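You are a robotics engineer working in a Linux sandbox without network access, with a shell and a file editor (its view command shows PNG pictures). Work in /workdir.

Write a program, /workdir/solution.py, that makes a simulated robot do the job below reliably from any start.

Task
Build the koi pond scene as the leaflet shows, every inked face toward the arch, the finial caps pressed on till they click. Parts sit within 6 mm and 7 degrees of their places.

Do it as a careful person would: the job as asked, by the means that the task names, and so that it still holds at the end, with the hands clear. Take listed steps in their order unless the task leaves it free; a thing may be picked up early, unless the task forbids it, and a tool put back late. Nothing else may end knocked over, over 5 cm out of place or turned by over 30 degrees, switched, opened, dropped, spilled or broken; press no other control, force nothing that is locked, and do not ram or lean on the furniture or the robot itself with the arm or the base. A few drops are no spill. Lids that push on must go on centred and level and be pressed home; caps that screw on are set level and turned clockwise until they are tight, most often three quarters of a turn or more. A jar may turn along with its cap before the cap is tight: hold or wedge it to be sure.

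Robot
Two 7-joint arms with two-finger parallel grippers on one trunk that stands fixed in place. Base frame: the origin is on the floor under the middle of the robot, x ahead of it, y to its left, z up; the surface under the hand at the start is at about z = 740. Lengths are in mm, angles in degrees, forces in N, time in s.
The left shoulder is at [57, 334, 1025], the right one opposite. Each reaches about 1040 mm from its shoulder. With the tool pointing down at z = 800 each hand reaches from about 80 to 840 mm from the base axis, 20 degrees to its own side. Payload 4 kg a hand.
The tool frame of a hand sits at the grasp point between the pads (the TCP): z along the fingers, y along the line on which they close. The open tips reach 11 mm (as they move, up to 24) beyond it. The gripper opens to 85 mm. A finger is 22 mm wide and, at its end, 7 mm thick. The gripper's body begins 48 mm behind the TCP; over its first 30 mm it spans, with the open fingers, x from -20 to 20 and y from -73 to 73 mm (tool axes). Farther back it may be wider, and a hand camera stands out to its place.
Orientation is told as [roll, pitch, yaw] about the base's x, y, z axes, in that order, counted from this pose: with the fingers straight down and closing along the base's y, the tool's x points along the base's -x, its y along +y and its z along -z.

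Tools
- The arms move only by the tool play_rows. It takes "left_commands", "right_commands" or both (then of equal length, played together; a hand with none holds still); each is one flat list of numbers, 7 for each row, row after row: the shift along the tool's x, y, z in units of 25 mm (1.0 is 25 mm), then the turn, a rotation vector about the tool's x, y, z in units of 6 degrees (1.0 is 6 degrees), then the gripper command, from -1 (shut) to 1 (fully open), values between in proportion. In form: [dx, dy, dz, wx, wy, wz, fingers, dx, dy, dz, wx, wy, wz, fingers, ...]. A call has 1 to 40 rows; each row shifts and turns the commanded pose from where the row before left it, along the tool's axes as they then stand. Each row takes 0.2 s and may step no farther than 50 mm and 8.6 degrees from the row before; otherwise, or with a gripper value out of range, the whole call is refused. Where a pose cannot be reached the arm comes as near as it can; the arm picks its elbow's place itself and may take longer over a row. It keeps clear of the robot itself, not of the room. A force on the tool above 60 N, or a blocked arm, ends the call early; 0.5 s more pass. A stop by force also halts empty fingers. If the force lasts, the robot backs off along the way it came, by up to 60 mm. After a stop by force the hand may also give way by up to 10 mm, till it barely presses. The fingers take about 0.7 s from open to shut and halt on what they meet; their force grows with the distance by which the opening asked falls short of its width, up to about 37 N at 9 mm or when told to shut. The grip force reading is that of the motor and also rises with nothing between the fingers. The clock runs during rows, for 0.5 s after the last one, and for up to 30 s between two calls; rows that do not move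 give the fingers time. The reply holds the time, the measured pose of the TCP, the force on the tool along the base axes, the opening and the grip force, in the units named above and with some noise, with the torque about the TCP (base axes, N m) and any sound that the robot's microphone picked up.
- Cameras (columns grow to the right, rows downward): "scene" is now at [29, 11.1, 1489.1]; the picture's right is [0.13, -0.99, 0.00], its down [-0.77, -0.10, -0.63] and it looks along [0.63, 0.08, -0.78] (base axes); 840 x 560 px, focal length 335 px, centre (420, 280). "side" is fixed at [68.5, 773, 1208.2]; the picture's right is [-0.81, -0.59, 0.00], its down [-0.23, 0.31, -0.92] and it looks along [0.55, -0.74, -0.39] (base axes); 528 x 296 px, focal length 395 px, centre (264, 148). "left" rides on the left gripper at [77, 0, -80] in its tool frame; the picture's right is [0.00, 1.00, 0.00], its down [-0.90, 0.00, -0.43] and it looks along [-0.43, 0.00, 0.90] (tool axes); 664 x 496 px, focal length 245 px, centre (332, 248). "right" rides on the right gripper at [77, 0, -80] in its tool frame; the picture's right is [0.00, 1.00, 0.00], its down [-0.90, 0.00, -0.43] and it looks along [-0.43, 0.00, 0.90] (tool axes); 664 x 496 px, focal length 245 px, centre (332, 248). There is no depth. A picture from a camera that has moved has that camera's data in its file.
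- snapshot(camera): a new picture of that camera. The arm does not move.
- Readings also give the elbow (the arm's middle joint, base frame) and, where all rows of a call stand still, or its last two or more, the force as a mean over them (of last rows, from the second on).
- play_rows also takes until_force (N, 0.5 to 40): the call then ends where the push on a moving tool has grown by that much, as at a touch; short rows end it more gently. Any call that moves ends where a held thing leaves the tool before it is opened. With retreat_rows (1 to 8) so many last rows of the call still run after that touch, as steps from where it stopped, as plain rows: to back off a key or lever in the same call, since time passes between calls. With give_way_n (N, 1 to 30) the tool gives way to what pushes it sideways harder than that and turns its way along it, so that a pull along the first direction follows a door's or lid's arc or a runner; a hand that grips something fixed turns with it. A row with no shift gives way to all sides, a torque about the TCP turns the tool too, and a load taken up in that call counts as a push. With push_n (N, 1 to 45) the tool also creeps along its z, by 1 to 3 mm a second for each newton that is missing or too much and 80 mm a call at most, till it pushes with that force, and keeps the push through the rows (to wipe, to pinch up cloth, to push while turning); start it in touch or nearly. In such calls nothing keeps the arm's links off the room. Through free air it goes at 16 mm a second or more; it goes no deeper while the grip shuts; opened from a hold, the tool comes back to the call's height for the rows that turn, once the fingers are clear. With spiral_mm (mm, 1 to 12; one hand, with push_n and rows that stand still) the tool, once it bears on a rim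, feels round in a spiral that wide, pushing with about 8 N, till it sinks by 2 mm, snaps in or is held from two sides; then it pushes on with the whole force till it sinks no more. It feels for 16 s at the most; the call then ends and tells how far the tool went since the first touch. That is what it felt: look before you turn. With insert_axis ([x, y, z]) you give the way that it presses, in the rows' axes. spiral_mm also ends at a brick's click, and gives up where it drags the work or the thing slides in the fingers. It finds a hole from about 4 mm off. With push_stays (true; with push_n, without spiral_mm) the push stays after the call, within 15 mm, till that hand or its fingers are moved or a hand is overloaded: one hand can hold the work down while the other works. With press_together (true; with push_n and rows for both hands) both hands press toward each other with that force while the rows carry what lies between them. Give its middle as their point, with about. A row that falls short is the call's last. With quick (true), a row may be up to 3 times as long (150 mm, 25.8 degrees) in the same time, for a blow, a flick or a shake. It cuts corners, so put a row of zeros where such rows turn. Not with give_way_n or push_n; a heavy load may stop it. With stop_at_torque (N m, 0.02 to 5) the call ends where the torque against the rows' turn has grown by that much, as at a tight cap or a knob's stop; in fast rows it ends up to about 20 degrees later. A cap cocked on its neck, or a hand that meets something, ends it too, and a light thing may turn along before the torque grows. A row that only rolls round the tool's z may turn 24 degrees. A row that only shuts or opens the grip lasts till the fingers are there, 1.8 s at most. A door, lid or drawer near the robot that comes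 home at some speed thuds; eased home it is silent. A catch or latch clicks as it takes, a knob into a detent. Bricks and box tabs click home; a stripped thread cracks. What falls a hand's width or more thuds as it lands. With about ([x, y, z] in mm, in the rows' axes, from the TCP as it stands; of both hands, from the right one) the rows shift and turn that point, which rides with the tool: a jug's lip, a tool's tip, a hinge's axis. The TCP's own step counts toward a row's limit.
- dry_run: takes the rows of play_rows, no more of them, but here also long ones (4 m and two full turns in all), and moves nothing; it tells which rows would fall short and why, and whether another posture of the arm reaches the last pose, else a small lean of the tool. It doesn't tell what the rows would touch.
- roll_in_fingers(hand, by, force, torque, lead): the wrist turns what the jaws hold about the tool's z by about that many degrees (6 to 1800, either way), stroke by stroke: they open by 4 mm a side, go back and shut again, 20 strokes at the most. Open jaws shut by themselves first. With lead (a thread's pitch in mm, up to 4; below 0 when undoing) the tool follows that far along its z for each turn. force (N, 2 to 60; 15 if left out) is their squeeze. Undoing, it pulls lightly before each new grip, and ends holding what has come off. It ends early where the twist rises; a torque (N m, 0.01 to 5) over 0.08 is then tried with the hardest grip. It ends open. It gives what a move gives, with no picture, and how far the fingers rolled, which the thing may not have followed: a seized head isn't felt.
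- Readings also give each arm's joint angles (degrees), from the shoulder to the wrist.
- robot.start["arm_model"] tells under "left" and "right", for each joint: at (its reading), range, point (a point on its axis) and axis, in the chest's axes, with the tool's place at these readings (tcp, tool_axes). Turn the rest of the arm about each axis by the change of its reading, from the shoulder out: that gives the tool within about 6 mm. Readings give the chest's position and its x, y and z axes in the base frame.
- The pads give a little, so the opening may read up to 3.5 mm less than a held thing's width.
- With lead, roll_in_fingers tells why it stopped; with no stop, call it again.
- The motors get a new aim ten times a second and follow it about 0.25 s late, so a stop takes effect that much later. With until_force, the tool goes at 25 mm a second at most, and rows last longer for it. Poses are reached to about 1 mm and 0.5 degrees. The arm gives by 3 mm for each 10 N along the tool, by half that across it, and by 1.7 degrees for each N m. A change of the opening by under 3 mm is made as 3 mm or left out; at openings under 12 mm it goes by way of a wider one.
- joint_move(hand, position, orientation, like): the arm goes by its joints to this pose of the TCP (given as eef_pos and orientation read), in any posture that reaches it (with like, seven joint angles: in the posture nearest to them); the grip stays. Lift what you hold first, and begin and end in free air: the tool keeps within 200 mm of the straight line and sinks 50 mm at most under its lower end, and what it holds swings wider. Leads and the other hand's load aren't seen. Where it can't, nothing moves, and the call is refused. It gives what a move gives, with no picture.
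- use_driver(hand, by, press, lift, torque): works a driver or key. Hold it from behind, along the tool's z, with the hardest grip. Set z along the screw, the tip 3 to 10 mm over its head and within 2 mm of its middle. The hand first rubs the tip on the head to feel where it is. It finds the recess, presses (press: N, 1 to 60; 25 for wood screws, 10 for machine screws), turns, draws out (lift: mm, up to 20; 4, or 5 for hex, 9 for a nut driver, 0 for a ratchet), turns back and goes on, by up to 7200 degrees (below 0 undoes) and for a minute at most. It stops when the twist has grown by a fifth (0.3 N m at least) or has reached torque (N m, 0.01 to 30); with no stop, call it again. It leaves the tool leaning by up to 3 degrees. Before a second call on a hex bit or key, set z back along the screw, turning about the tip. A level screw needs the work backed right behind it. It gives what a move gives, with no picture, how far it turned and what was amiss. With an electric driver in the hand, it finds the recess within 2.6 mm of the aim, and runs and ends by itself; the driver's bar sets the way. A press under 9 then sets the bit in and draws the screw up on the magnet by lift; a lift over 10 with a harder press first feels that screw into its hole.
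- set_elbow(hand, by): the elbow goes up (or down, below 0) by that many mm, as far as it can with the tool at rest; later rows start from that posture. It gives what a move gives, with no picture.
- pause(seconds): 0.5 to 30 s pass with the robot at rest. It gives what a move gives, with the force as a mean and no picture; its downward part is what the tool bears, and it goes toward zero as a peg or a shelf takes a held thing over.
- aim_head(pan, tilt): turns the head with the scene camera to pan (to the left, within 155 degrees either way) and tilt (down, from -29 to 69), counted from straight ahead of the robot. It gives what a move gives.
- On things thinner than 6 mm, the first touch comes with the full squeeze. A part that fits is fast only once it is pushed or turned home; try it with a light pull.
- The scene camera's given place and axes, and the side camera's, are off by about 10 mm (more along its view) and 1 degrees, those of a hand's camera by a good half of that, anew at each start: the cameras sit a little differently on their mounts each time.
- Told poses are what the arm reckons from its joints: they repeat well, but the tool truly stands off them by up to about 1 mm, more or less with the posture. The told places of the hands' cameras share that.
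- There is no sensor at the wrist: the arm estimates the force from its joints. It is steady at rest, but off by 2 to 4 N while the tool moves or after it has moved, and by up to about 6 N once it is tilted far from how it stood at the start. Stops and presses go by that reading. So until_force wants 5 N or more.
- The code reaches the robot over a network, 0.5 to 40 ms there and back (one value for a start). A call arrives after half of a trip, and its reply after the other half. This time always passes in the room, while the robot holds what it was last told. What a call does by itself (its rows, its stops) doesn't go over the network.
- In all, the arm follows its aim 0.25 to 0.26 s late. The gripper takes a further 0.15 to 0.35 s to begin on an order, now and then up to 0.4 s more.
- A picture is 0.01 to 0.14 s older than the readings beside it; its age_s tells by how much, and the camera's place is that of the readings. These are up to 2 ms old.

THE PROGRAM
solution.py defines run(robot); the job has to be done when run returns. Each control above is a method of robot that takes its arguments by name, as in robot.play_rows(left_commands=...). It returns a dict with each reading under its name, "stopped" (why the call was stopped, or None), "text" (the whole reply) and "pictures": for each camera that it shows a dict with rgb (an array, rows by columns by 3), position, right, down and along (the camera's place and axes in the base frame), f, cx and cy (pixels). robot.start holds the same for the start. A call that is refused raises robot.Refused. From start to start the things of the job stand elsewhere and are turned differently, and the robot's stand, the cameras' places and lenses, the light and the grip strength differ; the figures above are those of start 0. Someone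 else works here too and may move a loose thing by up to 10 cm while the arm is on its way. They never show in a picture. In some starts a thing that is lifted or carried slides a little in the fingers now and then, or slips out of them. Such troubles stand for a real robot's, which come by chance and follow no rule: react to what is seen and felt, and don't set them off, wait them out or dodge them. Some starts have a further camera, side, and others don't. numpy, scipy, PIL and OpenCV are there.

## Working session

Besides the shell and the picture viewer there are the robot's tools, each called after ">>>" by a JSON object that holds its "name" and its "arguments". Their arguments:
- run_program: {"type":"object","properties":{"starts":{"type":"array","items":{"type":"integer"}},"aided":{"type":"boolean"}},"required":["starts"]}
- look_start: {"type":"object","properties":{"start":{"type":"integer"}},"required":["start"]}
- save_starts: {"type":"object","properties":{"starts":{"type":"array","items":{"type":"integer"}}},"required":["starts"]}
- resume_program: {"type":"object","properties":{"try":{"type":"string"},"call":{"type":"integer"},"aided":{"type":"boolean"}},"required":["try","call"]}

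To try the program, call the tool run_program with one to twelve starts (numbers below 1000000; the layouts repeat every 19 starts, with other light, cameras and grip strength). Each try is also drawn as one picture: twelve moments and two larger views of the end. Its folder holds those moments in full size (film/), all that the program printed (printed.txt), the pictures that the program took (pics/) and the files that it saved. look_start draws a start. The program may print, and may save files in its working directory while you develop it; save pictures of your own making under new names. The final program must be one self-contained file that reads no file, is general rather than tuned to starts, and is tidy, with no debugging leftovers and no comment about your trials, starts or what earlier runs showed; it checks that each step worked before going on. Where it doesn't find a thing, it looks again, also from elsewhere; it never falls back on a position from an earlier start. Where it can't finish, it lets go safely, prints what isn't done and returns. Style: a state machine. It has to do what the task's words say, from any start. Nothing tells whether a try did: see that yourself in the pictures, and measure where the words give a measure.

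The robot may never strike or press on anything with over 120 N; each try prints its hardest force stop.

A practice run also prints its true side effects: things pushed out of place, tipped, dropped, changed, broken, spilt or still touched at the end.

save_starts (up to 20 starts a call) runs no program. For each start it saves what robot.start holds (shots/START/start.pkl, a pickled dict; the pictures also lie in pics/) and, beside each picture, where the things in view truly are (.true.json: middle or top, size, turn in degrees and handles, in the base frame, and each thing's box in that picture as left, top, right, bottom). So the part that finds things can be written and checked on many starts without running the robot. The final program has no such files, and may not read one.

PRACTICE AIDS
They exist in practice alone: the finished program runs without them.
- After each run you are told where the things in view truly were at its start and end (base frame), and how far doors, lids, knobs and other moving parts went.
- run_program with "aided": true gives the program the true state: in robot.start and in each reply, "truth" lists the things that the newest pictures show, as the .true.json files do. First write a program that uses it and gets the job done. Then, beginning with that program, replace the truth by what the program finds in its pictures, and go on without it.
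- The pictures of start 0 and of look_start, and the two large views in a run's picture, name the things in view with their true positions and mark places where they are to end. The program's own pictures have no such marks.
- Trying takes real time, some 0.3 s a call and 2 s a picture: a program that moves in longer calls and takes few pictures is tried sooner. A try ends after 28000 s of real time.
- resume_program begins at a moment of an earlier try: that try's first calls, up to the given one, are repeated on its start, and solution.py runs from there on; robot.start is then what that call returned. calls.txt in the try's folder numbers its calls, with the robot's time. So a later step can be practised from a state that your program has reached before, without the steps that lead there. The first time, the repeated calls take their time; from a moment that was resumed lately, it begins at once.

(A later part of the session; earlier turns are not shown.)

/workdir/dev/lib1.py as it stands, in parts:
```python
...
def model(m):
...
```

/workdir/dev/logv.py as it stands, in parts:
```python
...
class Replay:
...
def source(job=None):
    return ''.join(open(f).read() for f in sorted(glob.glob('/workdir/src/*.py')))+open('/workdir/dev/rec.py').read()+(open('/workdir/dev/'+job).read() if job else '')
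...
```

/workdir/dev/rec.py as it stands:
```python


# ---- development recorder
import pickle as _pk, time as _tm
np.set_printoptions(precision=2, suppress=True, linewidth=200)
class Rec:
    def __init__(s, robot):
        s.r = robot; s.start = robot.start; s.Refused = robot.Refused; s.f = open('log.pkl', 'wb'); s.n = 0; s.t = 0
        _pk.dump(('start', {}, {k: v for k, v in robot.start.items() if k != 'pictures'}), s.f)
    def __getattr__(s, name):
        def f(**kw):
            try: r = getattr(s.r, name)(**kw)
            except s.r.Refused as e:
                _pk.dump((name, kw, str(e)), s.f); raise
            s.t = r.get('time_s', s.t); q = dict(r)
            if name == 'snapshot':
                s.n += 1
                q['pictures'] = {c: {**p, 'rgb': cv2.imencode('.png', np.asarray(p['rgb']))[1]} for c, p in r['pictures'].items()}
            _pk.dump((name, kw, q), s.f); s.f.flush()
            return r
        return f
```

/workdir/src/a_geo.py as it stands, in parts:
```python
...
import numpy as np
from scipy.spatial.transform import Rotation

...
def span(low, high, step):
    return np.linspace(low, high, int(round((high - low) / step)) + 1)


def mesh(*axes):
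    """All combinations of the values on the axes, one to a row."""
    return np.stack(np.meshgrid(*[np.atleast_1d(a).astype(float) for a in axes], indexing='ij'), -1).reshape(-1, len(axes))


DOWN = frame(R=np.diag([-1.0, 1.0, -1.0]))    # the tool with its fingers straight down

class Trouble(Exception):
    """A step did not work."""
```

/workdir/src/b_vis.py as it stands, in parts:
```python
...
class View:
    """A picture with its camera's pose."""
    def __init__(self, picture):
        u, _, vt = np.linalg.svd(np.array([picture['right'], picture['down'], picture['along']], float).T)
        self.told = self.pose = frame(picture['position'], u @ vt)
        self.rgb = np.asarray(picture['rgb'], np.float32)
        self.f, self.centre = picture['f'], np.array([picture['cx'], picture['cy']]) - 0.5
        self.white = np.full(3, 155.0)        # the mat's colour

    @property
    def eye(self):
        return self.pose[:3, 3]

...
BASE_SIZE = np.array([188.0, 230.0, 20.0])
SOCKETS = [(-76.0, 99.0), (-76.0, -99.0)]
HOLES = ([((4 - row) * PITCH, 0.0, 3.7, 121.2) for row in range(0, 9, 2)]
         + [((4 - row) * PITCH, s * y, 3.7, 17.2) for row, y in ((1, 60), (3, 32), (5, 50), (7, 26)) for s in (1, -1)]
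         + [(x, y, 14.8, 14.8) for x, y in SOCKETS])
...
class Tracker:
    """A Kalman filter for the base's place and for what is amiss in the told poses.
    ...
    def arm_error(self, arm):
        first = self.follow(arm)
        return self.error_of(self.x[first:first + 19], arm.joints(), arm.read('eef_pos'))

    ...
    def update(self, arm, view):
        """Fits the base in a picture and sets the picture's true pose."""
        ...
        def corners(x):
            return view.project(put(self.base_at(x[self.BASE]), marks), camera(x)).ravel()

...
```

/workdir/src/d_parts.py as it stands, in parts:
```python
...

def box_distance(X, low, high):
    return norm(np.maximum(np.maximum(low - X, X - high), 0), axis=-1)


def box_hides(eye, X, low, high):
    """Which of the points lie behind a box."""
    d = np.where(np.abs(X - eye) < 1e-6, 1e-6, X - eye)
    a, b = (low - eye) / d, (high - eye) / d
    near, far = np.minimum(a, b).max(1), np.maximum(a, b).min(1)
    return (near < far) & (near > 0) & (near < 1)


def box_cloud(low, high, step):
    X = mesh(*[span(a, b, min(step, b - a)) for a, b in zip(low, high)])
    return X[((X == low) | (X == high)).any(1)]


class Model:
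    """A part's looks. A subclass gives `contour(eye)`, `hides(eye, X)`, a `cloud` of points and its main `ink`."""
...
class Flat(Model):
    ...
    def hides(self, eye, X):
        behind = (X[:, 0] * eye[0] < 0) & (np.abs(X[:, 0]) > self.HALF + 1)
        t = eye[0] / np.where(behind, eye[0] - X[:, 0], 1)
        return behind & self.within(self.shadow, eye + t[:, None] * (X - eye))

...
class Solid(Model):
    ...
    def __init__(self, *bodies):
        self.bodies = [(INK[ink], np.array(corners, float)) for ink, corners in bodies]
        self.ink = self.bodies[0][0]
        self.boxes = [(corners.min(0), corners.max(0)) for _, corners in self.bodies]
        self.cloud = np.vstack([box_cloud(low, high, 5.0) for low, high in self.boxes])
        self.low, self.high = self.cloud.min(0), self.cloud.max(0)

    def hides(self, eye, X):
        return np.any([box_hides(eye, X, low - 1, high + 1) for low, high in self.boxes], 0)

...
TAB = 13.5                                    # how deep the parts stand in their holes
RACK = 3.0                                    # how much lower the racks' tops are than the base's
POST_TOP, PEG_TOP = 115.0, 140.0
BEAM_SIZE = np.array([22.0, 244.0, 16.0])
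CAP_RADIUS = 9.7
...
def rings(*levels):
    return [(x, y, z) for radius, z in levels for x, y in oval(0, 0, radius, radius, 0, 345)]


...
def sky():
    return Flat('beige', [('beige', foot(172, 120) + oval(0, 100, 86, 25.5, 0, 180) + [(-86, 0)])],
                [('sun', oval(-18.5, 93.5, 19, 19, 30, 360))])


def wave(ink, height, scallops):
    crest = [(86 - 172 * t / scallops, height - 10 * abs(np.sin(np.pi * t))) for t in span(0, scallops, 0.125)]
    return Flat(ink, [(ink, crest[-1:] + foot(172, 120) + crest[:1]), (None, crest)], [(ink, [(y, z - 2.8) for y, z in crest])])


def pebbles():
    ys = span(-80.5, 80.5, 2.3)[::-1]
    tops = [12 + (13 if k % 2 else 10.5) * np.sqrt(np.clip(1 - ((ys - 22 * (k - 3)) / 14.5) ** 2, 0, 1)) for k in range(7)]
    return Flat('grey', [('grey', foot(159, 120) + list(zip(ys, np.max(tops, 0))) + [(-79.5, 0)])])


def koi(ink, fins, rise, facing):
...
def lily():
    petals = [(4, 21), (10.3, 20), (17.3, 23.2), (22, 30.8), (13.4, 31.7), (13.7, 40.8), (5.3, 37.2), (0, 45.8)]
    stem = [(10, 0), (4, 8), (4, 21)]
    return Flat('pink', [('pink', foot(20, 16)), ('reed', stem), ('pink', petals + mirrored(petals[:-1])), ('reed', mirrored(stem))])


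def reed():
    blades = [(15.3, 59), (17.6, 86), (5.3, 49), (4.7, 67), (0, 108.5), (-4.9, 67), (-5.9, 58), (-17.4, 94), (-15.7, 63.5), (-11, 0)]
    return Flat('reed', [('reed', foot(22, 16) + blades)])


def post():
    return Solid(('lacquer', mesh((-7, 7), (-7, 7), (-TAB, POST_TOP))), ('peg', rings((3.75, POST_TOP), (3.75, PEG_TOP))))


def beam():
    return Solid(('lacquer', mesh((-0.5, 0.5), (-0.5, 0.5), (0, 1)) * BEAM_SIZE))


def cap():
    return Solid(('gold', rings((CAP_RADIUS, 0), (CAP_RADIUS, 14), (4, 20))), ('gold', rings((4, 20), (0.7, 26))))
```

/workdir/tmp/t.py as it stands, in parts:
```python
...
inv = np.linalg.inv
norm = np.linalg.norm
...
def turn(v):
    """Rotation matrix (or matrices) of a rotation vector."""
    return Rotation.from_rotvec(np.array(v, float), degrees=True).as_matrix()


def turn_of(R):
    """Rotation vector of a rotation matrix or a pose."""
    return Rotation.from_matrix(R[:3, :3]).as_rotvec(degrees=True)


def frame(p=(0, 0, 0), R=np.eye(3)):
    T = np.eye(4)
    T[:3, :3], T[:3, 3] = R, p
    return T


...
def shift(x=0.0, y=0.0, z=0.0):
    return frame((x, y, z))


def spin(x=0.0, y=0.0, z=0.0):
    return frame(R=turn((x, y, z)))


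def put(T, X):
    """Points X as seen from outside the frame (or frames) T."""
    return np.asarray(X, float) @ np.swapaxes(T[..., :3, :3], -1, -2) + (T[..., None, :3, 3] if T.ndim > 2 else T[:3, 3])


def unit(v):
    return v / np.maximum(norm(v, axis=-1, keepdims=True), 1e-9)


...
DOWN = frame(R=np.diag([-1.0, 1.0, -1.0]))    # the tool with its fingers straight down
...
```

View /workdir/tmp/a.png

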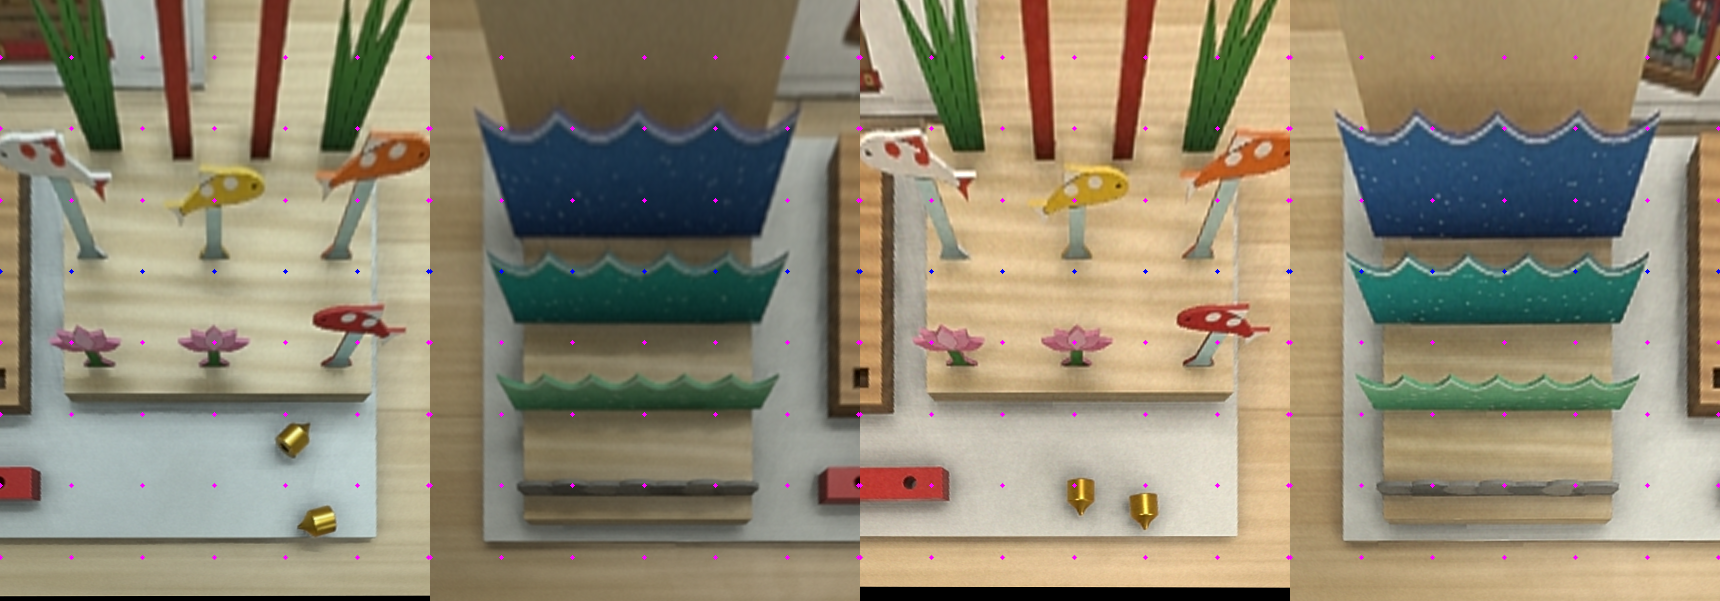

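```bash
cd /workdir; cat > src/c_arm.py <<'E'
# ---------------------------------------------------------------- arms

TIP = 24.0                                    # from the grasp point to the shut fingertips
OPEN = 85.0
WRIST = 309.0                                 # from the grasp point back to the wrist's centre
REACH = (270.0, 730.0)                        # usable distances from the shoulder to the wrist's centre
CAMERA = frame((77, 0, -80), turn((0, -25.3, 0)) @ turn((0, 0, 90)))   # a hand camera in the tool frame
EASY = np.array([-5.0, 35, -40, 80, 25, 70, 120])                      # joint angles with the elbow up and out


def tip_at(opening):
    return TIP - 13 * (opening / OPEN) ** 2


def hand_boxes(opening):
    """Boxes that hold the hand, as their low and high corners in the tool frame."""
    h, tip = opening / 2, tip_at(opening)
    boxes = [((-20, -min(h + 60, 73), -80), (20, min(h + 60, 73), -48)), ((-38, -45, -120), (38, 45, -80)),
             ((38, -47, -122), (100, 47, -78)), ((-47, -47, -165), (80, 47, -120)), ((-50, -50, -360), (50, 50, -165))]
    for x, inner, outer, back, front in ((11, h, h + 7.5, tip - 6, tip), (11, h, h + 13, tip - 38, tip - 6),
                                         (15, h, h + 28, tip - 44, tip - 38), (20, 0.7 * h, h + 36, tip - 54, tip - 44),
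                                         (20, 0.3 * h, h + 48, -48, tip - 54)):
        outer = min(outer, 73)
        boxes += [((-x, inner, back), (x, outer, front)), ((-x, -outer, back), (x, -inner, front))]
    return np.array(boxes, float)


def looking(point, distance, elevation, azimuth):
    """The tool pose at which the hand camera faces a point; at azimuth 0 it looks along x."""
    level = frame(R=np.array([[0, 0, 1], [1, 0, 0], [0, 1, 0]], float))
    return frame(point) @ spin(z=azimuth) @ spin(y=elevation) @ shift(-distance) @ level @ inv(CAMERA)


class Arm:
    """One arm: its readings, its calibrated pose and its moves."""

    def __init__(self, rig, name):
        self.rig, self.name = rig, name
        self.side = 1 if name == 'left' else -1
        self.model = {key: np.array(rig.robot.start['arm_model'][name][key], float)
                      for key in ('at', 'range', 'point', 'axis', 'tcp', 'tool_axes')}
        self.chest = frame(rig.state['chest position'], np.array(rig.state['chest axes'], float).T)
        self.aim = self.told
        self.width = self.opening

    def read(self, key):
        return np.array(self.rig.state[f'{self.name}_{key}'], float)

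    @property
    def opening(self):
        return float(self.read('opening'))

    @property
    def told(self):
        R = Rotation.from_euler('xyz', self.read('orientation'), degrees=True).as_matrix()
        return frame(self.read('eef_pos'), R) @ DOWN

    @property
    def error(self):
        """What turns a told pose into the true one, in the present posture."""
        return self.rig.tracker.arm_error(self)

    @property
    def pose(self):
        return self.error @ self.told

    def chain(self, q):
        """The tool's pose at these joint angles, a point on each joint's axis, and the axes."""
        T, points, axes = self.chest, [], []
        turns = turn(unit(self.model['axis']) * (q - self.model['at'])[:, None])
        for point, axis, R in zip(self.model['point'], unit(self.model['axis']), turns):
            points.append(put(T, point))
            axes.append(T[:3, :3] @ axis)
            T = T @ frame(point - R @ point, R)
        return T @ frame(self.model['tcp'], self.model['tool_axes'].T), np.array(points), np.array(axes)

    def joints(self):
        return self.chain(self.read('joint angles'))[1:]

    def posture(self, T, q):
        """Joint angles near q that reach a pose, and how many degrees they keep from their limits; -1 if there are none."""
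        low, high = self.model['range'].T
        for k in range(40):
            tool, points, axes = self.chain(q)
            miss = np.r_[T[:3, 3] - tool[:3, 3], 5 * turn_of(T @ inv(tool))]
            if k > 8 and norm(miss) < 1:
                return q, np.minimum(q - low, high - q).min()
            J = np.vstack([np.radians(np.cross(axes, tool[:3, 3] - points)).T, 5 * axes.T])
            undo = J.T @ inv(J @ J.T + 0.02 * np.eye(6))
            ease = np.clip(low + 30 - q, 0, None) - np.clip(q - high + 30, 0, None) + (EASY - q) * np.eye(7)[2] * 0.3
            step = undo @ miss + (ease - undo @ J @ ease) * (k < 20)
            q = np.clip(q + step / max(1, np.abs(step).max() / 25), low, high)
        return q, -1.0

    def best_posture(self, T):
        """The posture with the elbow up that reaches a pose most easily."""
        seeds = [np.r_[EASY[:4], wrist] for wrist in ((25, 70, 120), (25, 70, 0), (25, 70, -120), (-60, -50, 120), (-60, -50, -60))]
        return max((self.posture(T, q) for q in seeds), key=lambda found: min(found[1], 25) - 0.03 * norm((found[0] - EASY)[:6]))

    def slack(self, T):
        """How far the wrist stays inside its reach at this tool pose."""
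        distance = norm(put(T, (0, 0, -WRIST)) - put(self.chest, (57, 334 * self.side, 0)))
        return min(distance - REACH[0], REACH[1] - distance)

    def rows(self, start, targets, step, angle):
        """Rows that lead the tool along straight lines through told poses."""
        rows = []
        for target in targets:
            d, w = target[:3, 3] - start[:3, 3], turn_of(inv(start) @ target)
            n = int(max(1, np.ceil(norm(d) / step), np.ceil(norm(w) / angle)))
            for i in range(n):
                R = start[:3, :3] @ turn(w * i / n)
                rows.append([*(R.T @ d / n / 25), *(w / n / 6), np.clip(2 * self.width / OPEN - 1, -1, 1)])
            start = target
        return rows

    def commands(self, rows):
        return {f'{self.name}_commands': [float(v) for row in rows for v in row]}

    def play(self, rows, **options):
        """Plays rows; False if the robot stopped them."""
        for i in range(0, len(rows), 40):
            if self.rig.call('play_rows', **self.commands(rows[i:i + 40]), **options)['stopped']:
                self.aim = self.told
                return False
        return True

    def go(self, target, step=40.0, angle=8.0, **options):
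        """Moves straight to a true pose; False if the robot stopped on the way or fell short."""
        target = inv(self.error) @ target
        rows, self.aim = self.rows(self.aim, [target], step, angle), target
        done = self.play(rows, **options)
        miss = inv(self.aim) @ self.told
        if norm(miss[:3, 3]) > 5 or norm(turn_of(miss)) > 2.5:
            self.aim = self.told
            return False
        return done

    def steer(self, target, **options):
        """Like go, but makes up for how far the arm now stands off its aim."""
        self.aim = self.told
        return self.go(target, **options)

    def swing(self, target, like):
        """Goes to a pose by the joints, into a posture like the given one."""
        angles = Rotation.from_matrix((target @ DOWN)[:3, :3]).as_euler('xyz', degrees=True)
        try:
            stopped = self.rig.call('joint_move', hand=self.name, position=target[:3, 3].tolist(),
                                    orientation=angles.tolist(), like=[float(v) for v in like])['stopped']
        except self.rig.robot.Refused:
            return False
        self.aim = self.told
        return not stopped

    def can_go(self, targets):
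        if min(self.slack(T) for T in targets) < 0:
            return False
        try:
            return 'fall short' not in self.rig.robot.dry_run(**self.commands(self.rows(self.aim, targets, 1000, 45)))['text']
        except self.rig.robot.Refused:
            return False

    def grip(self, width):
        self.width = width
        self.play(self.rows(self.aim, [self.aim] * 2, 1, 1))

    def look(self):
        """A picture from this hand, which also refines the calibration and the base's place."""
        self.rig.call('pause', seconds=0.5)
        view = View(self.rig.robot.snapshot(camera=self.name)['pictures'][self.name])
        self.rig.tracker.update(self, view)
        return view


class Rig:
    """The robot with its latest readings."""

    def __init__(self, robot):
        self.robot, self.state = robot, robot.start
        self.left, self.right = self.arms = Arm(self, 'left'), Arm(self, 'right')
        self.tracker = Tracker()
        self.clicks = 0

    def call(self, tool, **arguments):
        self.state = getattr(self.robot, tool)(**arguments)
        self.clicks += 'click' in self.state['text'].lower()
        return self.state

    def other(self, arm):
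        return self.right if arm is self.left else self.left


E
cd dev; cat > t7.py <<'E'
from logv import *
import time
ns={}; exec(source(),ns); globals().update({k:v for k,v in ns.items() if k not in ('source',)})
rp=Replay('008_start0'); rig=Rig(rp); R=rig.right; L=rig.left
for a in (L,R): print(a.chain(a.read('joint angles'))[0]-a.told)
t=time.time()
for a in (L,R): print(a.best_posture(shift(400,280*a.side,1050)@spin(y=-15)@DOWN),time.time()-t)
# cap: z up along the axis; tool z = cap x
for bx,by in ((615,100),(465,50),(665,50),(565,150),(515,-50)):
  for py in (99,-99):
    for cam in (1,-1):
      for al in (0,25):
        s=''
        for az in range(-30,151,20):
            G=shift(0,0,12)@spin(y=al)@frame(R=np.array([[0,0,1],[0,-cam,0],[cam,0,0]],float))@shift(z=-15)
            T=shift(bx-76,by+py,900)@spin(z=az)@G
            if R.slack(T)<0: s+='   --      '; continue
            q,m=R.best_posture(T); s+=' %3d(%4d)'%(m,q[5])+' '
        print(bx,by,'%3d %2d %2d'%(py,cam,al),s)
E
python t7.py
```

```text
[[-0.    0.    0.   -0.08]
 [ 0.    0.    0.   -0.41]
 [-0.    0.   -0.    0.29]
 [ 0.    0.    0.    0.  ]]
[[ 0.   -0.   -0.   -0.47]
 [-0.    0.    0.    0.55]
 [ 0.    0.   -0.    0.2 ]
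 [ 0.    0.    0.    0.  ]]
(array([ -80.23,   16.83, -107.11,  110.86,   25.57,   62.39,  144.66]), np.float64(30.34175344120709)) 0.019462108612060547
(array([ -80.28,   16.88, -107.16,  110.86,   25.6 ,   62.41,  144.65]), np.float64(30.35459883921547)) 0.038916826248168945
615 100  99  1  0    --        24(  92)   21(  95)   25( -91)   31( -70)   39( -41)   29(  22)   31(  56)    --         --      
615 100  99  1 25   19(  97)   39(  77)   42(  71)   35(  56)   33( -39)   41( -23)   48(  16)   48(  51)    --         --      
615 100  99 -1  0    --        21(  95)   26(  90)   21(  89)   31( -70)   30( -32)   39(  31)   31(  56)    --         --      
615 100  99 -1 25   17(  99)   32(  84)   49(  67)   38(  56)   30( -41)   41( -18)   54(  15)   53(  53)    --         --      
615 100 -99  1  0   19(  97)   19( -97)   17( -97)    8(-102)   12( -56)   27( -25)   30(  43)   34(  67)   13( 103)    --      
615 100 -99  1 25   25(  91)   26(  82)   18(  76)    9(  67)   13( -43)   27(  -8)   46(  27)   51(  59)   24(  92)    --      
615 100 -99 -1  0   21( -94)   20(  96)   15( 101)    5( 111)   12( -56)   24( -11)   33(  34)   40(  71)   12( 104)    --      
615 100 -99 -1 25   26(  90)   32(  84)   18(  73)    9(  65)   13( -43)   27(  -7)   46(  29)   54(  62)   24(  92)    --      
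465 50  99  1  0    6( 110)   16( 100)   24(  13)   17( -96)    8(-104)   12( -58)   26( -24)   31(  40)   36(  66)   15( 101) 
465 50  99  1 25   16( 100)   29(  87)   27(  84)   18(  77)    9(  68)   12( -44)   26( -10)   45(  26)   51(  58)   26(  90) 
465 50  99 -1  0    6( 110)   20( -96)   19(  97)   16( 100)    8(-103)   12( -59)   24( -12)   31(  32)   36(  66)   14( 102) 
465 50  99 -1 25   15( 101)   25(  91)   31(  85)   18(  75)    9( -70)   12( -44)   26(  -8)   45(  27)   56(  60)   25(  91) 
465 50 -99  1  0   15(-101)   18( -98)    --         --         --         --        21(  24)   32(  60)   39(  77)   14( 102) 
465 50 -99  1 25   23( -93)   17( -90)    --         --         --         --        17(  12)   36(  45)   46(  70)   25(  91) 
465 50 -99 -1  0   16( 100)   19(  97)    --         --         --         --        21(  19)   41(  53)   36(  80)   13( 103) 
465 50 -99 -1 25   26(  90)   17(  89)    --         --         --         --        17(  12)   36(  45)   46(  70)   25(  91) 
665 50  99  1  0   17(  99)   24(  92)   31( -85)   26( -90)   31( -60)   31( -24)   35(  36)   31(  68)    --         --      
665 50  99  1 25   25(  91)   43(  73)   40(  66)   31(  52)   34( -37)   45( -12)   47(  26)   47(  62)    --         --      
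665 50  99 -1  0   15( 101)   23(  93)   26(  90)   23( -93)   31( -60)   31( -23)   29(  28)   32(  68)    --         --      
665 50  99 -1 25   22(  94)   37(  79)   48(  68)   31(  52)   30( -36)   45(  -8)   54(  26)   48(  64)    --         --      
665 50 -99  1  0   18(  96)   22(   0)   15( -98)   11( -87)   19( -56)   25(  10)   38(  55)   34(  81)    --         --      
665 50 -99  1 25   27(  89)   27(  77)   17(  71)   12( -59)   20( -30)   36(   6)   50(  39)   44(  72)    7( 109)    --      
665 50 -99 -1  0   19(  97)   20(  96)   13( 103)   11( -96)   19( -41)   36(  33)   37(  48)   34(  81)    --         --      
665 50 -99 -1 25   30(  86)   31(  79)   17(  68)   12( -59)   20( -30)   36(   6)   57(  42)   42(  74)    7( 109)    --      
565 150  99  1  0    --        21(  95)   22(  94)   25( -91)   31( -85)   37( -53)   52( -64)   29(  45)    --         --      
565 150  99  1 25    --        33(  83)   41(  75)   38(  59)   34( -41)   39( -30)   51(   7)   47(  42)   25(  83)    --      
565 150  99 -1  0    --        23( -93)   25(  91)   27(  89)   31( -85)   37( -47)   31(  17)   29(  45)    --         --      
565 150  99 -1 25    --        28(  88)   44(  72)   43(  61)   31( -45)   33( -25)   54(   6)   53(  43)   25(  84)    --      
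565 150 -99  1  0   15( 101)   18( -98)   21( -94)    4(-112)    8( -76)   20( -37)   26(  26)   31(  53)   28(  88)    --      
565 150 -99  1 25   26(  90)   27(  86)   22(  79)   10(  73)    9( -55)   20( -20)   38(  16)   51(  48)   37(  79)    1( 115) 
565 150 -99 -1  0   19( -97)   19(  97)   17(  99)    8( 108)    8( -76)   20( -23)   26(  19)   40(  58)   26(  90)    --      
565 150 -99 -1 25   23(  93)   34(  82)   22(  78)    9(  69)    9( -55)   20( -20)   38(  15)   59(  50)   36(  80)    1( 115) 
515 -50  99  1  0   14( 102)   18( -98)   19( -94)    --         --        11( -50)   26(  14)   36(  56)   36(  80)    4( 112) 
515 -50  99  1 25   24(  92)   23(  79)   18(  85)    --         --        11( -30)   28(   8)   48(  40)   46(  70)   17(  99) 
515 -50  99 -1  0   19( -97)   18(  98)   17(  99)    --         --        11( -35)   30(  36)   39(  50)   36(  80)    3( 113) 
515 -50  99 -1 25   24(  92)   27(  89)   18(  82)    --         --        11( -30)   28(   7)   48(  42)   45(  71)   16( 100) 
515 -50 -99  1  0   18( -98)    5(-101)    --         --         --        14(  14)   28(  53)   38(  77)   22(  94)   -1( 117) 
515 -50 -99  1 25   20( -90)    --         --         --         --        11(   4)   29(  36)   48(  63)   31(  85)   11( 105) 
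515 -50 -99 -1  0   19(  97)    5(  99)    --         --         --        14(  10)   34(  61)   43(  73)   21(  95)   -1( 117) 
515 -50 -99 -1 25   20(  90)    --         --         --         --        11(   3)   29(  36)   48(  63)   31(  85)   11( 105) 
```

```bash
cd /workdir; python - <<'E'
p='/workdir/src/d_parts.py'; s=open(p).read()
s=s.replace('''def box_distance(X, low, high):
    return norm(np.maximum(np.maximum(low - X, X - high), 0), axis=-1)


def box_hides(eye, X, low, high):
    """Which of the points lie behind a box."""
    d = np.where(np.abs(X - eye) < 1e-6, 1e-6, X - eye)
    a, b = (low - eye) / d, (high - eye) / d
    near, far = np.minimum(a, b).max(1), np.maximum(a, b).min(1)
    return (near < far) & (near > 0) & (near < 1)


def box_cloud(low, high, step):
    X = mesh(*[span(a, b, min(step, b - a)) for a, b in zip(low, high)])
    return X[((X == low) | (X == high)).any(1)]


''','')
s=s.replace('''        self.boxes = [(corners.min(0), corners.max(0)) for _, corners in self.bodies]
        self.cloud = np.vstack([box_cloud(low, high, 5.0) for low, high in self.boxes])
''','''        self.boxes = np.array([(corners.min(0), corners.max(0)) for _, corners in self.bodies])
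        self.cloud = np.vstack([box_cloud(box, 5.0) if len(corners) == 8 else corners for box, (_, corners) in zip(self.boxes, self.bodies)])
''')
s=s.replace("        return np.any([box_hides(eye, X, low - 1, high + 1) for low, high in self.boxes], 0)","        return boxes_hide(self.boxes + [[-1], [1]], eye, X)")
s=s.replace("rings((3.75, POST_TOP), (3.75, PEG_TOP))","rings((3.75, POST_TOP), (3.75, POST_TOP + 8), (3.75, PEG_TOP - 9), (3.75, PEG_TOP))")
s=s.replace("rings((CAP_RADIUS, 0), (CAP_RADIUS, 14), (4, 20))","rings((CAP_RADIUS, 0), (CAP_RADIUS, 7), (CAP_RADIUS, 14), (4, 20))")
s=s.replace("wave(ink, height","wave(ink, height")
s+='''class Part:
    """A part of the kit and its seat in the base's frame.

    A subclass tells how thick it is between the fingers, how deep it goes in, how it may be held, which
    turns about z leave it the same, from where it is watched and along which axes it may slide in the grip.
    """
    turns = (0,)
    rests = ()                                # how it lies on the ground

    def __init__(self, name, model, seat, hole=None):
        self.name, self.model, self.seat, self.hole = name, model, seat, hole
        self.seen = None                      # where it was last seen
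        self.seated = False


def pinch(y, z, lean, side):
    """The tool's pose with its fingertips at (0, y, z), closing along x and leaning toward one side."""
    return shift(0, y, z) @ spin(x=-side * lean) @ spin(z=90 * side) @ DOWN @ shift(z=-TIP)


class Cutout(Part):
    """A flat part that waits in a rack on one side of the base."""
    width, depth, spots = 3.0, TAB, [(225, 30, 0)]
    play = np.array([0, 3, 3, 3, 0, 0])

    def __init__(self, name, model, hole, side, hold, leans):
        super().__init__(name, model, shift(*HOLES[hole][:2]), hole)
        self.side, self.hold, self.leans = side, hold, leans

    def grasps(self, arm):
        return [pinch(*self.hold, lean, arm.side) for lean in self.leans if arm.side == self.side]


class Post(Cutout):
    width, spots = 14.0, [(230, 30, -15)]
    play = np.array([1, 3, 3, 3, 0.2, 0])


class Beam(Part):
    width, depth, spots = BEAM_SIZE[0], PEG_TOP - POST_TOP, [(260, 15, -35), (260, 15, 35)]
    play = np.array([1, 3, 3, 2, 0, 0.4])
    turns = (0, 180)
    rests = (np.eye(4),)

    def grasps(self, arm):
        return [spin(z=about) @ pinch(0, 2.5 + 11 * np.sin(np.radians(lean)), lean, arm.side) for lean in (10, 20, 0) for about in self.turns]


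class Cap(Part):
    width, depth, spots = 2 * CAP_RADIUS, PEG_TOP - POST_TOP - BEAM_SIZE[2], [(190, 12, 0)]
    play = np.array([3, 1, 3, 0.3, 2, 0])
    turns = range(0, 360, 15)
    rests = (shift(z=CAP_RADIUS) @ spin(y=90) @ shift(z=-9),)

    def grasps(self, arm):
        """Across the cap, leaning toward its point; the hand's camera is on either side."""
        grasps = []
        for lean, side in itertools.product((20, 30, 10, 0), (1, -1)):
            along = frame(R=np.array([[0, 0, 1], [0, -side, 0], [side, 0, 0]], float))
            tip = shift(CAP_RADIUS - 1.5 - 11 * np.sin(np.radians(lean)), 0, 2 + 11 * np.cos(np.radians(lean)))
            grasps.append(tip @ spin(y=lean) @ along @ shift(z=-TIP))
        return grasps


def kit():
    """The parts in the leaflet's order."""
    reeds, lilies, posts, caps = reed(), lily(), post(), cap()
    return [Cutout('left reed', reeds, 5, -1, (0, 58), (25, 35, 45, 55)),
            Cutout('right reed', reeds, 6, -1, (0, 62), (5, 12, 20, 28)),
            Cutout('sky', sky(), 0, 1, (8, 98), (20, 28, 36, 10)),
            Cutout('blue wave', wave('blue', 70, 4), 1, 1, (72, 44), (50, 58, 44)),
            Cutout('orange koi', koi('orange', 'white', 18, -1), 7, -1, (0, 66), (15, 25, 35, 45)),
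            Cutout('white koi', koi('white', 'sun', 18, 1), 8, -1, (0, 66), (5, 15, 25, 35)),
            Cutout('teal wave', wave('teal', 52.5, 5), 2, 1, (70, 28), (50, 58, 44)),
            Cutout('yellow koi', koi('yellow', 'white', 0, -1), 9, -1, (0, 48), (15, 25, 35, 45)),
            Cutout('red koi', koi('red', 'white', 0, 1), 10, -1, (0, 48), (5, 15, 25, 35)),
            Cutout('green wave', wave('green', 36.5, 6), 3, 1, (68, 15), (55, 48)),
            Cutout('left lily', lilies, 11, -1, (0, 27), (10, 20, 30, 40)),
            Cutout('right lily', lilies, 12, -1, (0, 27), (5, 15, 25, 35)),
            Cutout('pebbles', pebbles(), 4, 1, (62, 9), (25, 35, 15)),
            Post('left post', posts, 13, -1, (0, 80), (15, 25, 35, 45)),
            Post('right post', posts, 14, -1, (0, 80), (5, 15, 25)),
            Beam('beam', beam(), shift(SOCKETS[0][0], 0, POST_TOP)),
            Cap('left cap', caps, shift(*SOCKETS[0], POST_TOP + BEAM_SIZE[2])),
            Cap('right cap', caps, shift(*SOCKETS[1], POST_TOP + BEAM_SIZE[2]))]


'''
open(p,'w').write(s)
p='/workdir/src/a_geo.py'; s=open(p).read()
s=s.replace("from scipy.spatial.transform import Rotation","from scipy.spatial import cKDTree\nfrom scipy.spatial.transform import Rotation")
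s=s.replace('''DOWN = frame(''','''def between(A, B, t):
    """The pose that share of the way from A to B."""
    return frame(A[:3, 3] + t * (B[:3, 3] - A[:3, 3]), A[:3, :3] @ turn(t * turn_of(inv(A) @ B)))


def apart(A, B):
    """The distance and the angle between two poses."""
    return norm(A[:3, 3] - B[:3, 3]), norm(turn_of(inv(A) @ B))


def box_cloud(box, step):
    """Points on a box, which is given by its low and its high corner."""
    X = mesh(*[span(low, high, min(step, high - low)) for low, high in zip(*box)])
    return X[((X == box[0]) | (X == box[1])).any(1)]


def boxes_hide(boxes, eye, X):
    """Which of the points lie behind any of the boxes."""
    d = np.where(np.abs(X - eye) < 1e-6, 1e-6, X - eye)
    a, b = (boxes[:, :1] - eye) / d, (boxes[:, 1:] - eye) / d
    near, far = np.minimum(a, b).max(2), np.maximum(a, b).min(2)
    return ((near < far) & (near > 0) & (near < 1)).any(0)


DOWN = frame(''')
open(p,'w').write(s)
p='/workdir/src/c_arm.py'; s=open(p).read()
s=s.replace("""        miss = inv(self.aim) @ self.told
        if norm(miss[:3, 3]) > 5 or norm(turn_of(miss)) > 2.5:
""","""        distance, angle = apart(self.aim, self.told)
        if distance > 5 or angle > 2.5:
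""")
s=s.replace("""        self.rig.tracker.update(self, view)
""","""        view.hands = [(inv(arm.pose), hand_boxes(arm.opening)) for arm in self.rig.arms]
        self.rig.tracker.update(self, view)
""")
open(p,'w').write(s)
p='/workdir/src/b_vis.py'; s=open(p).read()
s=s.replace("        self.white = np.full(3, 155.0)        # the mat's colour\n","        self.white = np.full(3, 155.0)        # the mat's colour\n        self.hands = []                       # the hands' inverse poses and boxes when it was taken\n")
open(p,'w').write(s)
E
cat > src/e_scene.py <<'E'
# ---------------------------------------------------------------- the scene

class Scene:
    """What is known of the things on the table."""

    def __init__(self, rig):
        self.rig, self.parts = rig, kit()
        self.racks = []                       # points on the racks' boards
        self.held = self.holder = self.grasp = None   # the grasp is the tool's pose in the held part's frame
        rig.tracker.hidden = self.sight()

    @property
    def base(self):
        return self.rig.tracker.base

    @property
    def top(self):
        return self.base[2, 3]

    @property
    def ground(self):
        return self.top - BASE_SIZE[2]

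    def pose(self, part):
        if part is self.held:
            return self.holder.pose @ inv(self.grasp)
        return self.base @ part.seat if part.seated else part.seen

    def known(self, but=None):
        return [(part, self.pose(part)) for part in self.parts if part is not but and self.pose(part) is not None]

    def sight(self, of=None, floor=-np.inf):
        """A test for the points that lie below a floor or are hidden in a picture by anything but one part."""
        def hidden(view, X):
            result = X[:, 2] < floor - 0.5
            for undo, boxes in view.hands:
                result |= boxes_hide(boxes, put(undo, view.eye), put(undo, X))
            for part, pose in self.known(but=of):
                result |= part.model.hides(put(inv(pose), view.eye), put(inv(pose), X))
            return result
        return hidden

    def outline_rack(self, parts):
        feet = np.vstack([put(inv(self.base) @ part.seen, part.model.cloud[part.model.cloud[:, 2] < -1]) for part in parts])
        box = np.array([np.r_[feet.min(0)[:2] - 18.5, -BASE_SIZE[2]], np.r_[feet.max(0)[:2] + 18.5, -RACK]])
        self.racks.append(put(self.base, box_cloud(box, 6.0)))

    def obstacles(self, but=None):
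        """Points on everything but the ground, the hands and the held part."""
        if not self.rig.tracker.placed:
            return np.zeros((1, 3))
        board = box_cloud(np.array([(-0.5, -0.5, -1), (0.5, 0.5, 0)]) * BASE_SIZE, 6.0)
        leaflet = put(shift(130, 0, -BASE_SIZE[2]) @ spin(y=29), mesh(0, span(-240, 230, 12), span(0, 330, 12)))
        parts = [put(pose, part.model.cloud) for part, pose in self.known(but) if part is not self.held]
        return np.vstack([put(self.base, board), put(self.base, leaflet), *self.racks, *parts])


class Clearance:
    """Tells how far a hand, with its load, stays from the things about it."""
    AMPLE = 30.0

    def __init__(self, scene, arm, opening, but=None, other_hand=True):
        self.points = scene.obstacles(but)
        if other_hand:
            other = scene.rig.other(arm)
            self.points = np.vstack([self.points] + [put(other.pose, box_cloud(box + [[-8], [8]], 15.0)) for box in hand_boxes(other.opening)])
        self.ground = scene.ground if scene.rig.tracker.placed else -np.inf
        self.boxes = hand_boxes(opening)
        self.corners = np.vstack([mesh(*box.T) for box in self.boxes])
        self.bounds = self.corners.min(0) - self.AMPLE, self.corners.max(0) + self.AMPLE
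        self.load = None
        if scene.held is not None and scene.holder is arm:
            cloud = scene.held.model.cloud
            self.load, self.tree = put(inv(scene.grasp), cloud[::len(cloud) // 400 + 1]), cKDTree(self.points)

    def __call__(self, T):
        X = put(inv(T), self.points)
        X = X[((X > self.bounds[0]) & (X < self.bounds[1])).all(1)]
        outside = np.maximum(self.boxes[:, :1] - X, X - self.boxes[:, 1:])
        gaps = norm(np.maximum(outside, 0), axis=2) + np.minimum(outside.max(2), 0)
        gap = min(gaps.min(initial=self.AMPLE), put(T, self.corners)[:, 2].min() - self.ground + 2.5)
        if self.load is not None:
            load = put(T, self.load)
            gap = min(gap, load[:, 2].min() - self.ground, self.tree.query(load, distance_upper_bound=self.AMPLE)[0].min())
        return gap


def along(path):
    """Closely spaced poses on straight lines through a path's poses."""
    for A, B in zip(path, path[1:]):
        distance, angle = apart(A, B)
        for t in np.linspace(0, 1, int(distance / 9 + angle / 4) + 2):
            yield between(A, B, t)


class Pilot:
    """Leads the hands round the things of the scene."""
    MARGIN = 14.0
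    VARIANTS = [(0, 0, 0), (20, 8, 0), (0, 8, 15), (0, 8, -15), (-25, 0, 0), (40, 18, 0), (0, -10, 0), (30, 15, 30),
                (30, 15, -30), (-40, -15, 0), (-30, 25, 0), (80, 0, 0)]      # of a camera's distance, elevation and azimuth

    def __init__(self, scene):
        self.scene = scene

    def routes(self, arm, goal, opening):
        """Ways that go up, across and down again, the best first."""
        start, gap = arm.pose, Clearance(self.scene, arm, opening)
        tight = [max(0, self.MARGIN - gap(T)) for T in (start, goal)]
        found, best = [], -np.inf
        for rise, corner in itertools.product((0, 15, 30, 50, 75, 105, 140, 180, 230), (None, 0, 1)):
            cost = 0.05 * rise + (corner is not None)
            if self.MARGIN - cost < best - 1.5:
                continue
            level = min(start[2, 3], goal[2, 3]) + rise
            across = [shift(z=max(0, level - T[2, 3])) @ T for T in (start, goal)]
            if corner is not None:
                legs = np.abs(goal[:2, 3] - start[:2, 3])
                if legs.min() < 10:
                    continue
                across.insert(1, between(*across, legs[corner] / legs.sum()))
                across[1][corner, 3], across[1][1 - corner, 3] = goal[corner, 3], start[1 - corner, 3]
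            checks = itertools.chain(((T, 0, 10) for T in along(across)), ((T, tight[0], 0) for T in along([start, across[0]])),
                                     ((T, tight[1], 0) for T in along([goal, across[-1]])))
            least = self.MARGIN
            for T, excuse, sag in checks:
                least = min(least, gap(T) + excuse, gap(shift(z=-sag) @ T) + 3 if sag else least)
                if least < 2.5 or least - cost < best - 1.5 or arm.slack(T) < min(0, arm.slack(start)) - 1:
                    break
            else:
                best = max(best, least - cost)
                path = [start, *across, goal]
                found.append((least - cost, [B for A, B in zip(path, path[1:]) if max(apart(A, B)) > 0.5]))
        return [path for _, path in sorted(found, key=lambda route: -route[0])]

    def route(self, arm, goal, opening, then=()):
        """The best way to a pose that the arm can follow from its present posture, with some further poses; or None."""
        return next((path for path in self.routes(arm, goal, opening)[:2] if arm.can_go([*path, goal, *then])), None)

    def follow(self, arm, path):
        for T in path:
            distance = apart(arm.pose, T)[0]
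            if not arm.go(T, step=np.clip(distance / 4, 8, 30 if self.scene.holder is arm else 45)):
                raise Trouble(f'the {arm.name} hand was held up on its way')

    def lay_by(self, arm, orientation):
        """A pose high on the arm's own side, with the tool turned as given."""
        T = frame((0, 0, self.scene.top + 290 if self.scene.rig.tracker.placed else arm.pose[2, 3]), orientation[:3, :3])
        T[:2, 3] = (400, 360 * arm.side) - put(T, (0, 0, -WRIST / 3))[:2]
        return T

    def unwind(self, arm, goal):
        """Takes up a posture from which a pose is easy to reach."""
        like, ease = arm.best_posture(goal)
        if ease < 3:
            return False
        safe = self.lay_by(arm, arm.pose)
        if arm.pose[2, 3] < safe[2, 3] - 40:
            path = self.route(arm, safe, arm.opening) or self.route(arm, frame((*arm.pose[:2, 3], safe[2, 3] - 30), safe[:3, :3]), arm.opening)
            if path is None:
                return False
            self.follow(arm, path)
        return arm.swing(self.lay_by(arm, goal), arm.posture(self.lay_by(arm, goal), like)[0])

    def approach(self, arm, goal, opening=None, then=()):
        """Gives a way to a pose, after changing the arm's posture if need be; or None."""
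        opening = arm.opening if opening is None else opening
        path = self.route(arm, goal, opening, then)
        if path is None and self.unwind(arm, goal):
            path = self.route(arm, goal, opening, then)
        return path

    def travel(self, arm, goal, then=()):
        path = self.approach(arm, goal, then=then)
        if path is None:
            raise Trouble(f'the {arm.name} hand finds no way')
        self.follow(arm, path)

    def park(self, arm):
        self.travel(arm, self.lay_by(arm, spin(y=-10) @ DOWN))

    def watch(self, arm, point, spot, variants=VARIANTS):
        """A picture of a point from about the given distance, elevation and azimuth; or None."""
        gap, yaw = Clearance(self.scene, arm, OPEN), turn_of(self.scene.base)[2]
        poses = [looking(point, *(np.add(spot, variant) + (0, 0, yaw))) for variant in variants]
        poses = [T for T in poses if arm.slack(T) > 8 and gap(T) > 16]
        if poses and max(apart(arm.pose, poses[0])) < 6:
            path = []
        else:
            path = next((path for path in (self.route(arm, T, arm.opening) for T in poses[:4]) if path is not None), None)
            if path is None and poses:
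                path = self.approach(arm, poses[0])
        if path is None:
            return None
        self.follow(arm, path[:-1])
        arm.width = OPEN if self.scene.holder is not arm else arm.width
        self.follow(arm, path[-1:])
        if arm.width == OPEN and arm.opening < OPEN - 3:
            arm.grip(OPEN)
        return arm.look()


E
```

```text
(no output)
```

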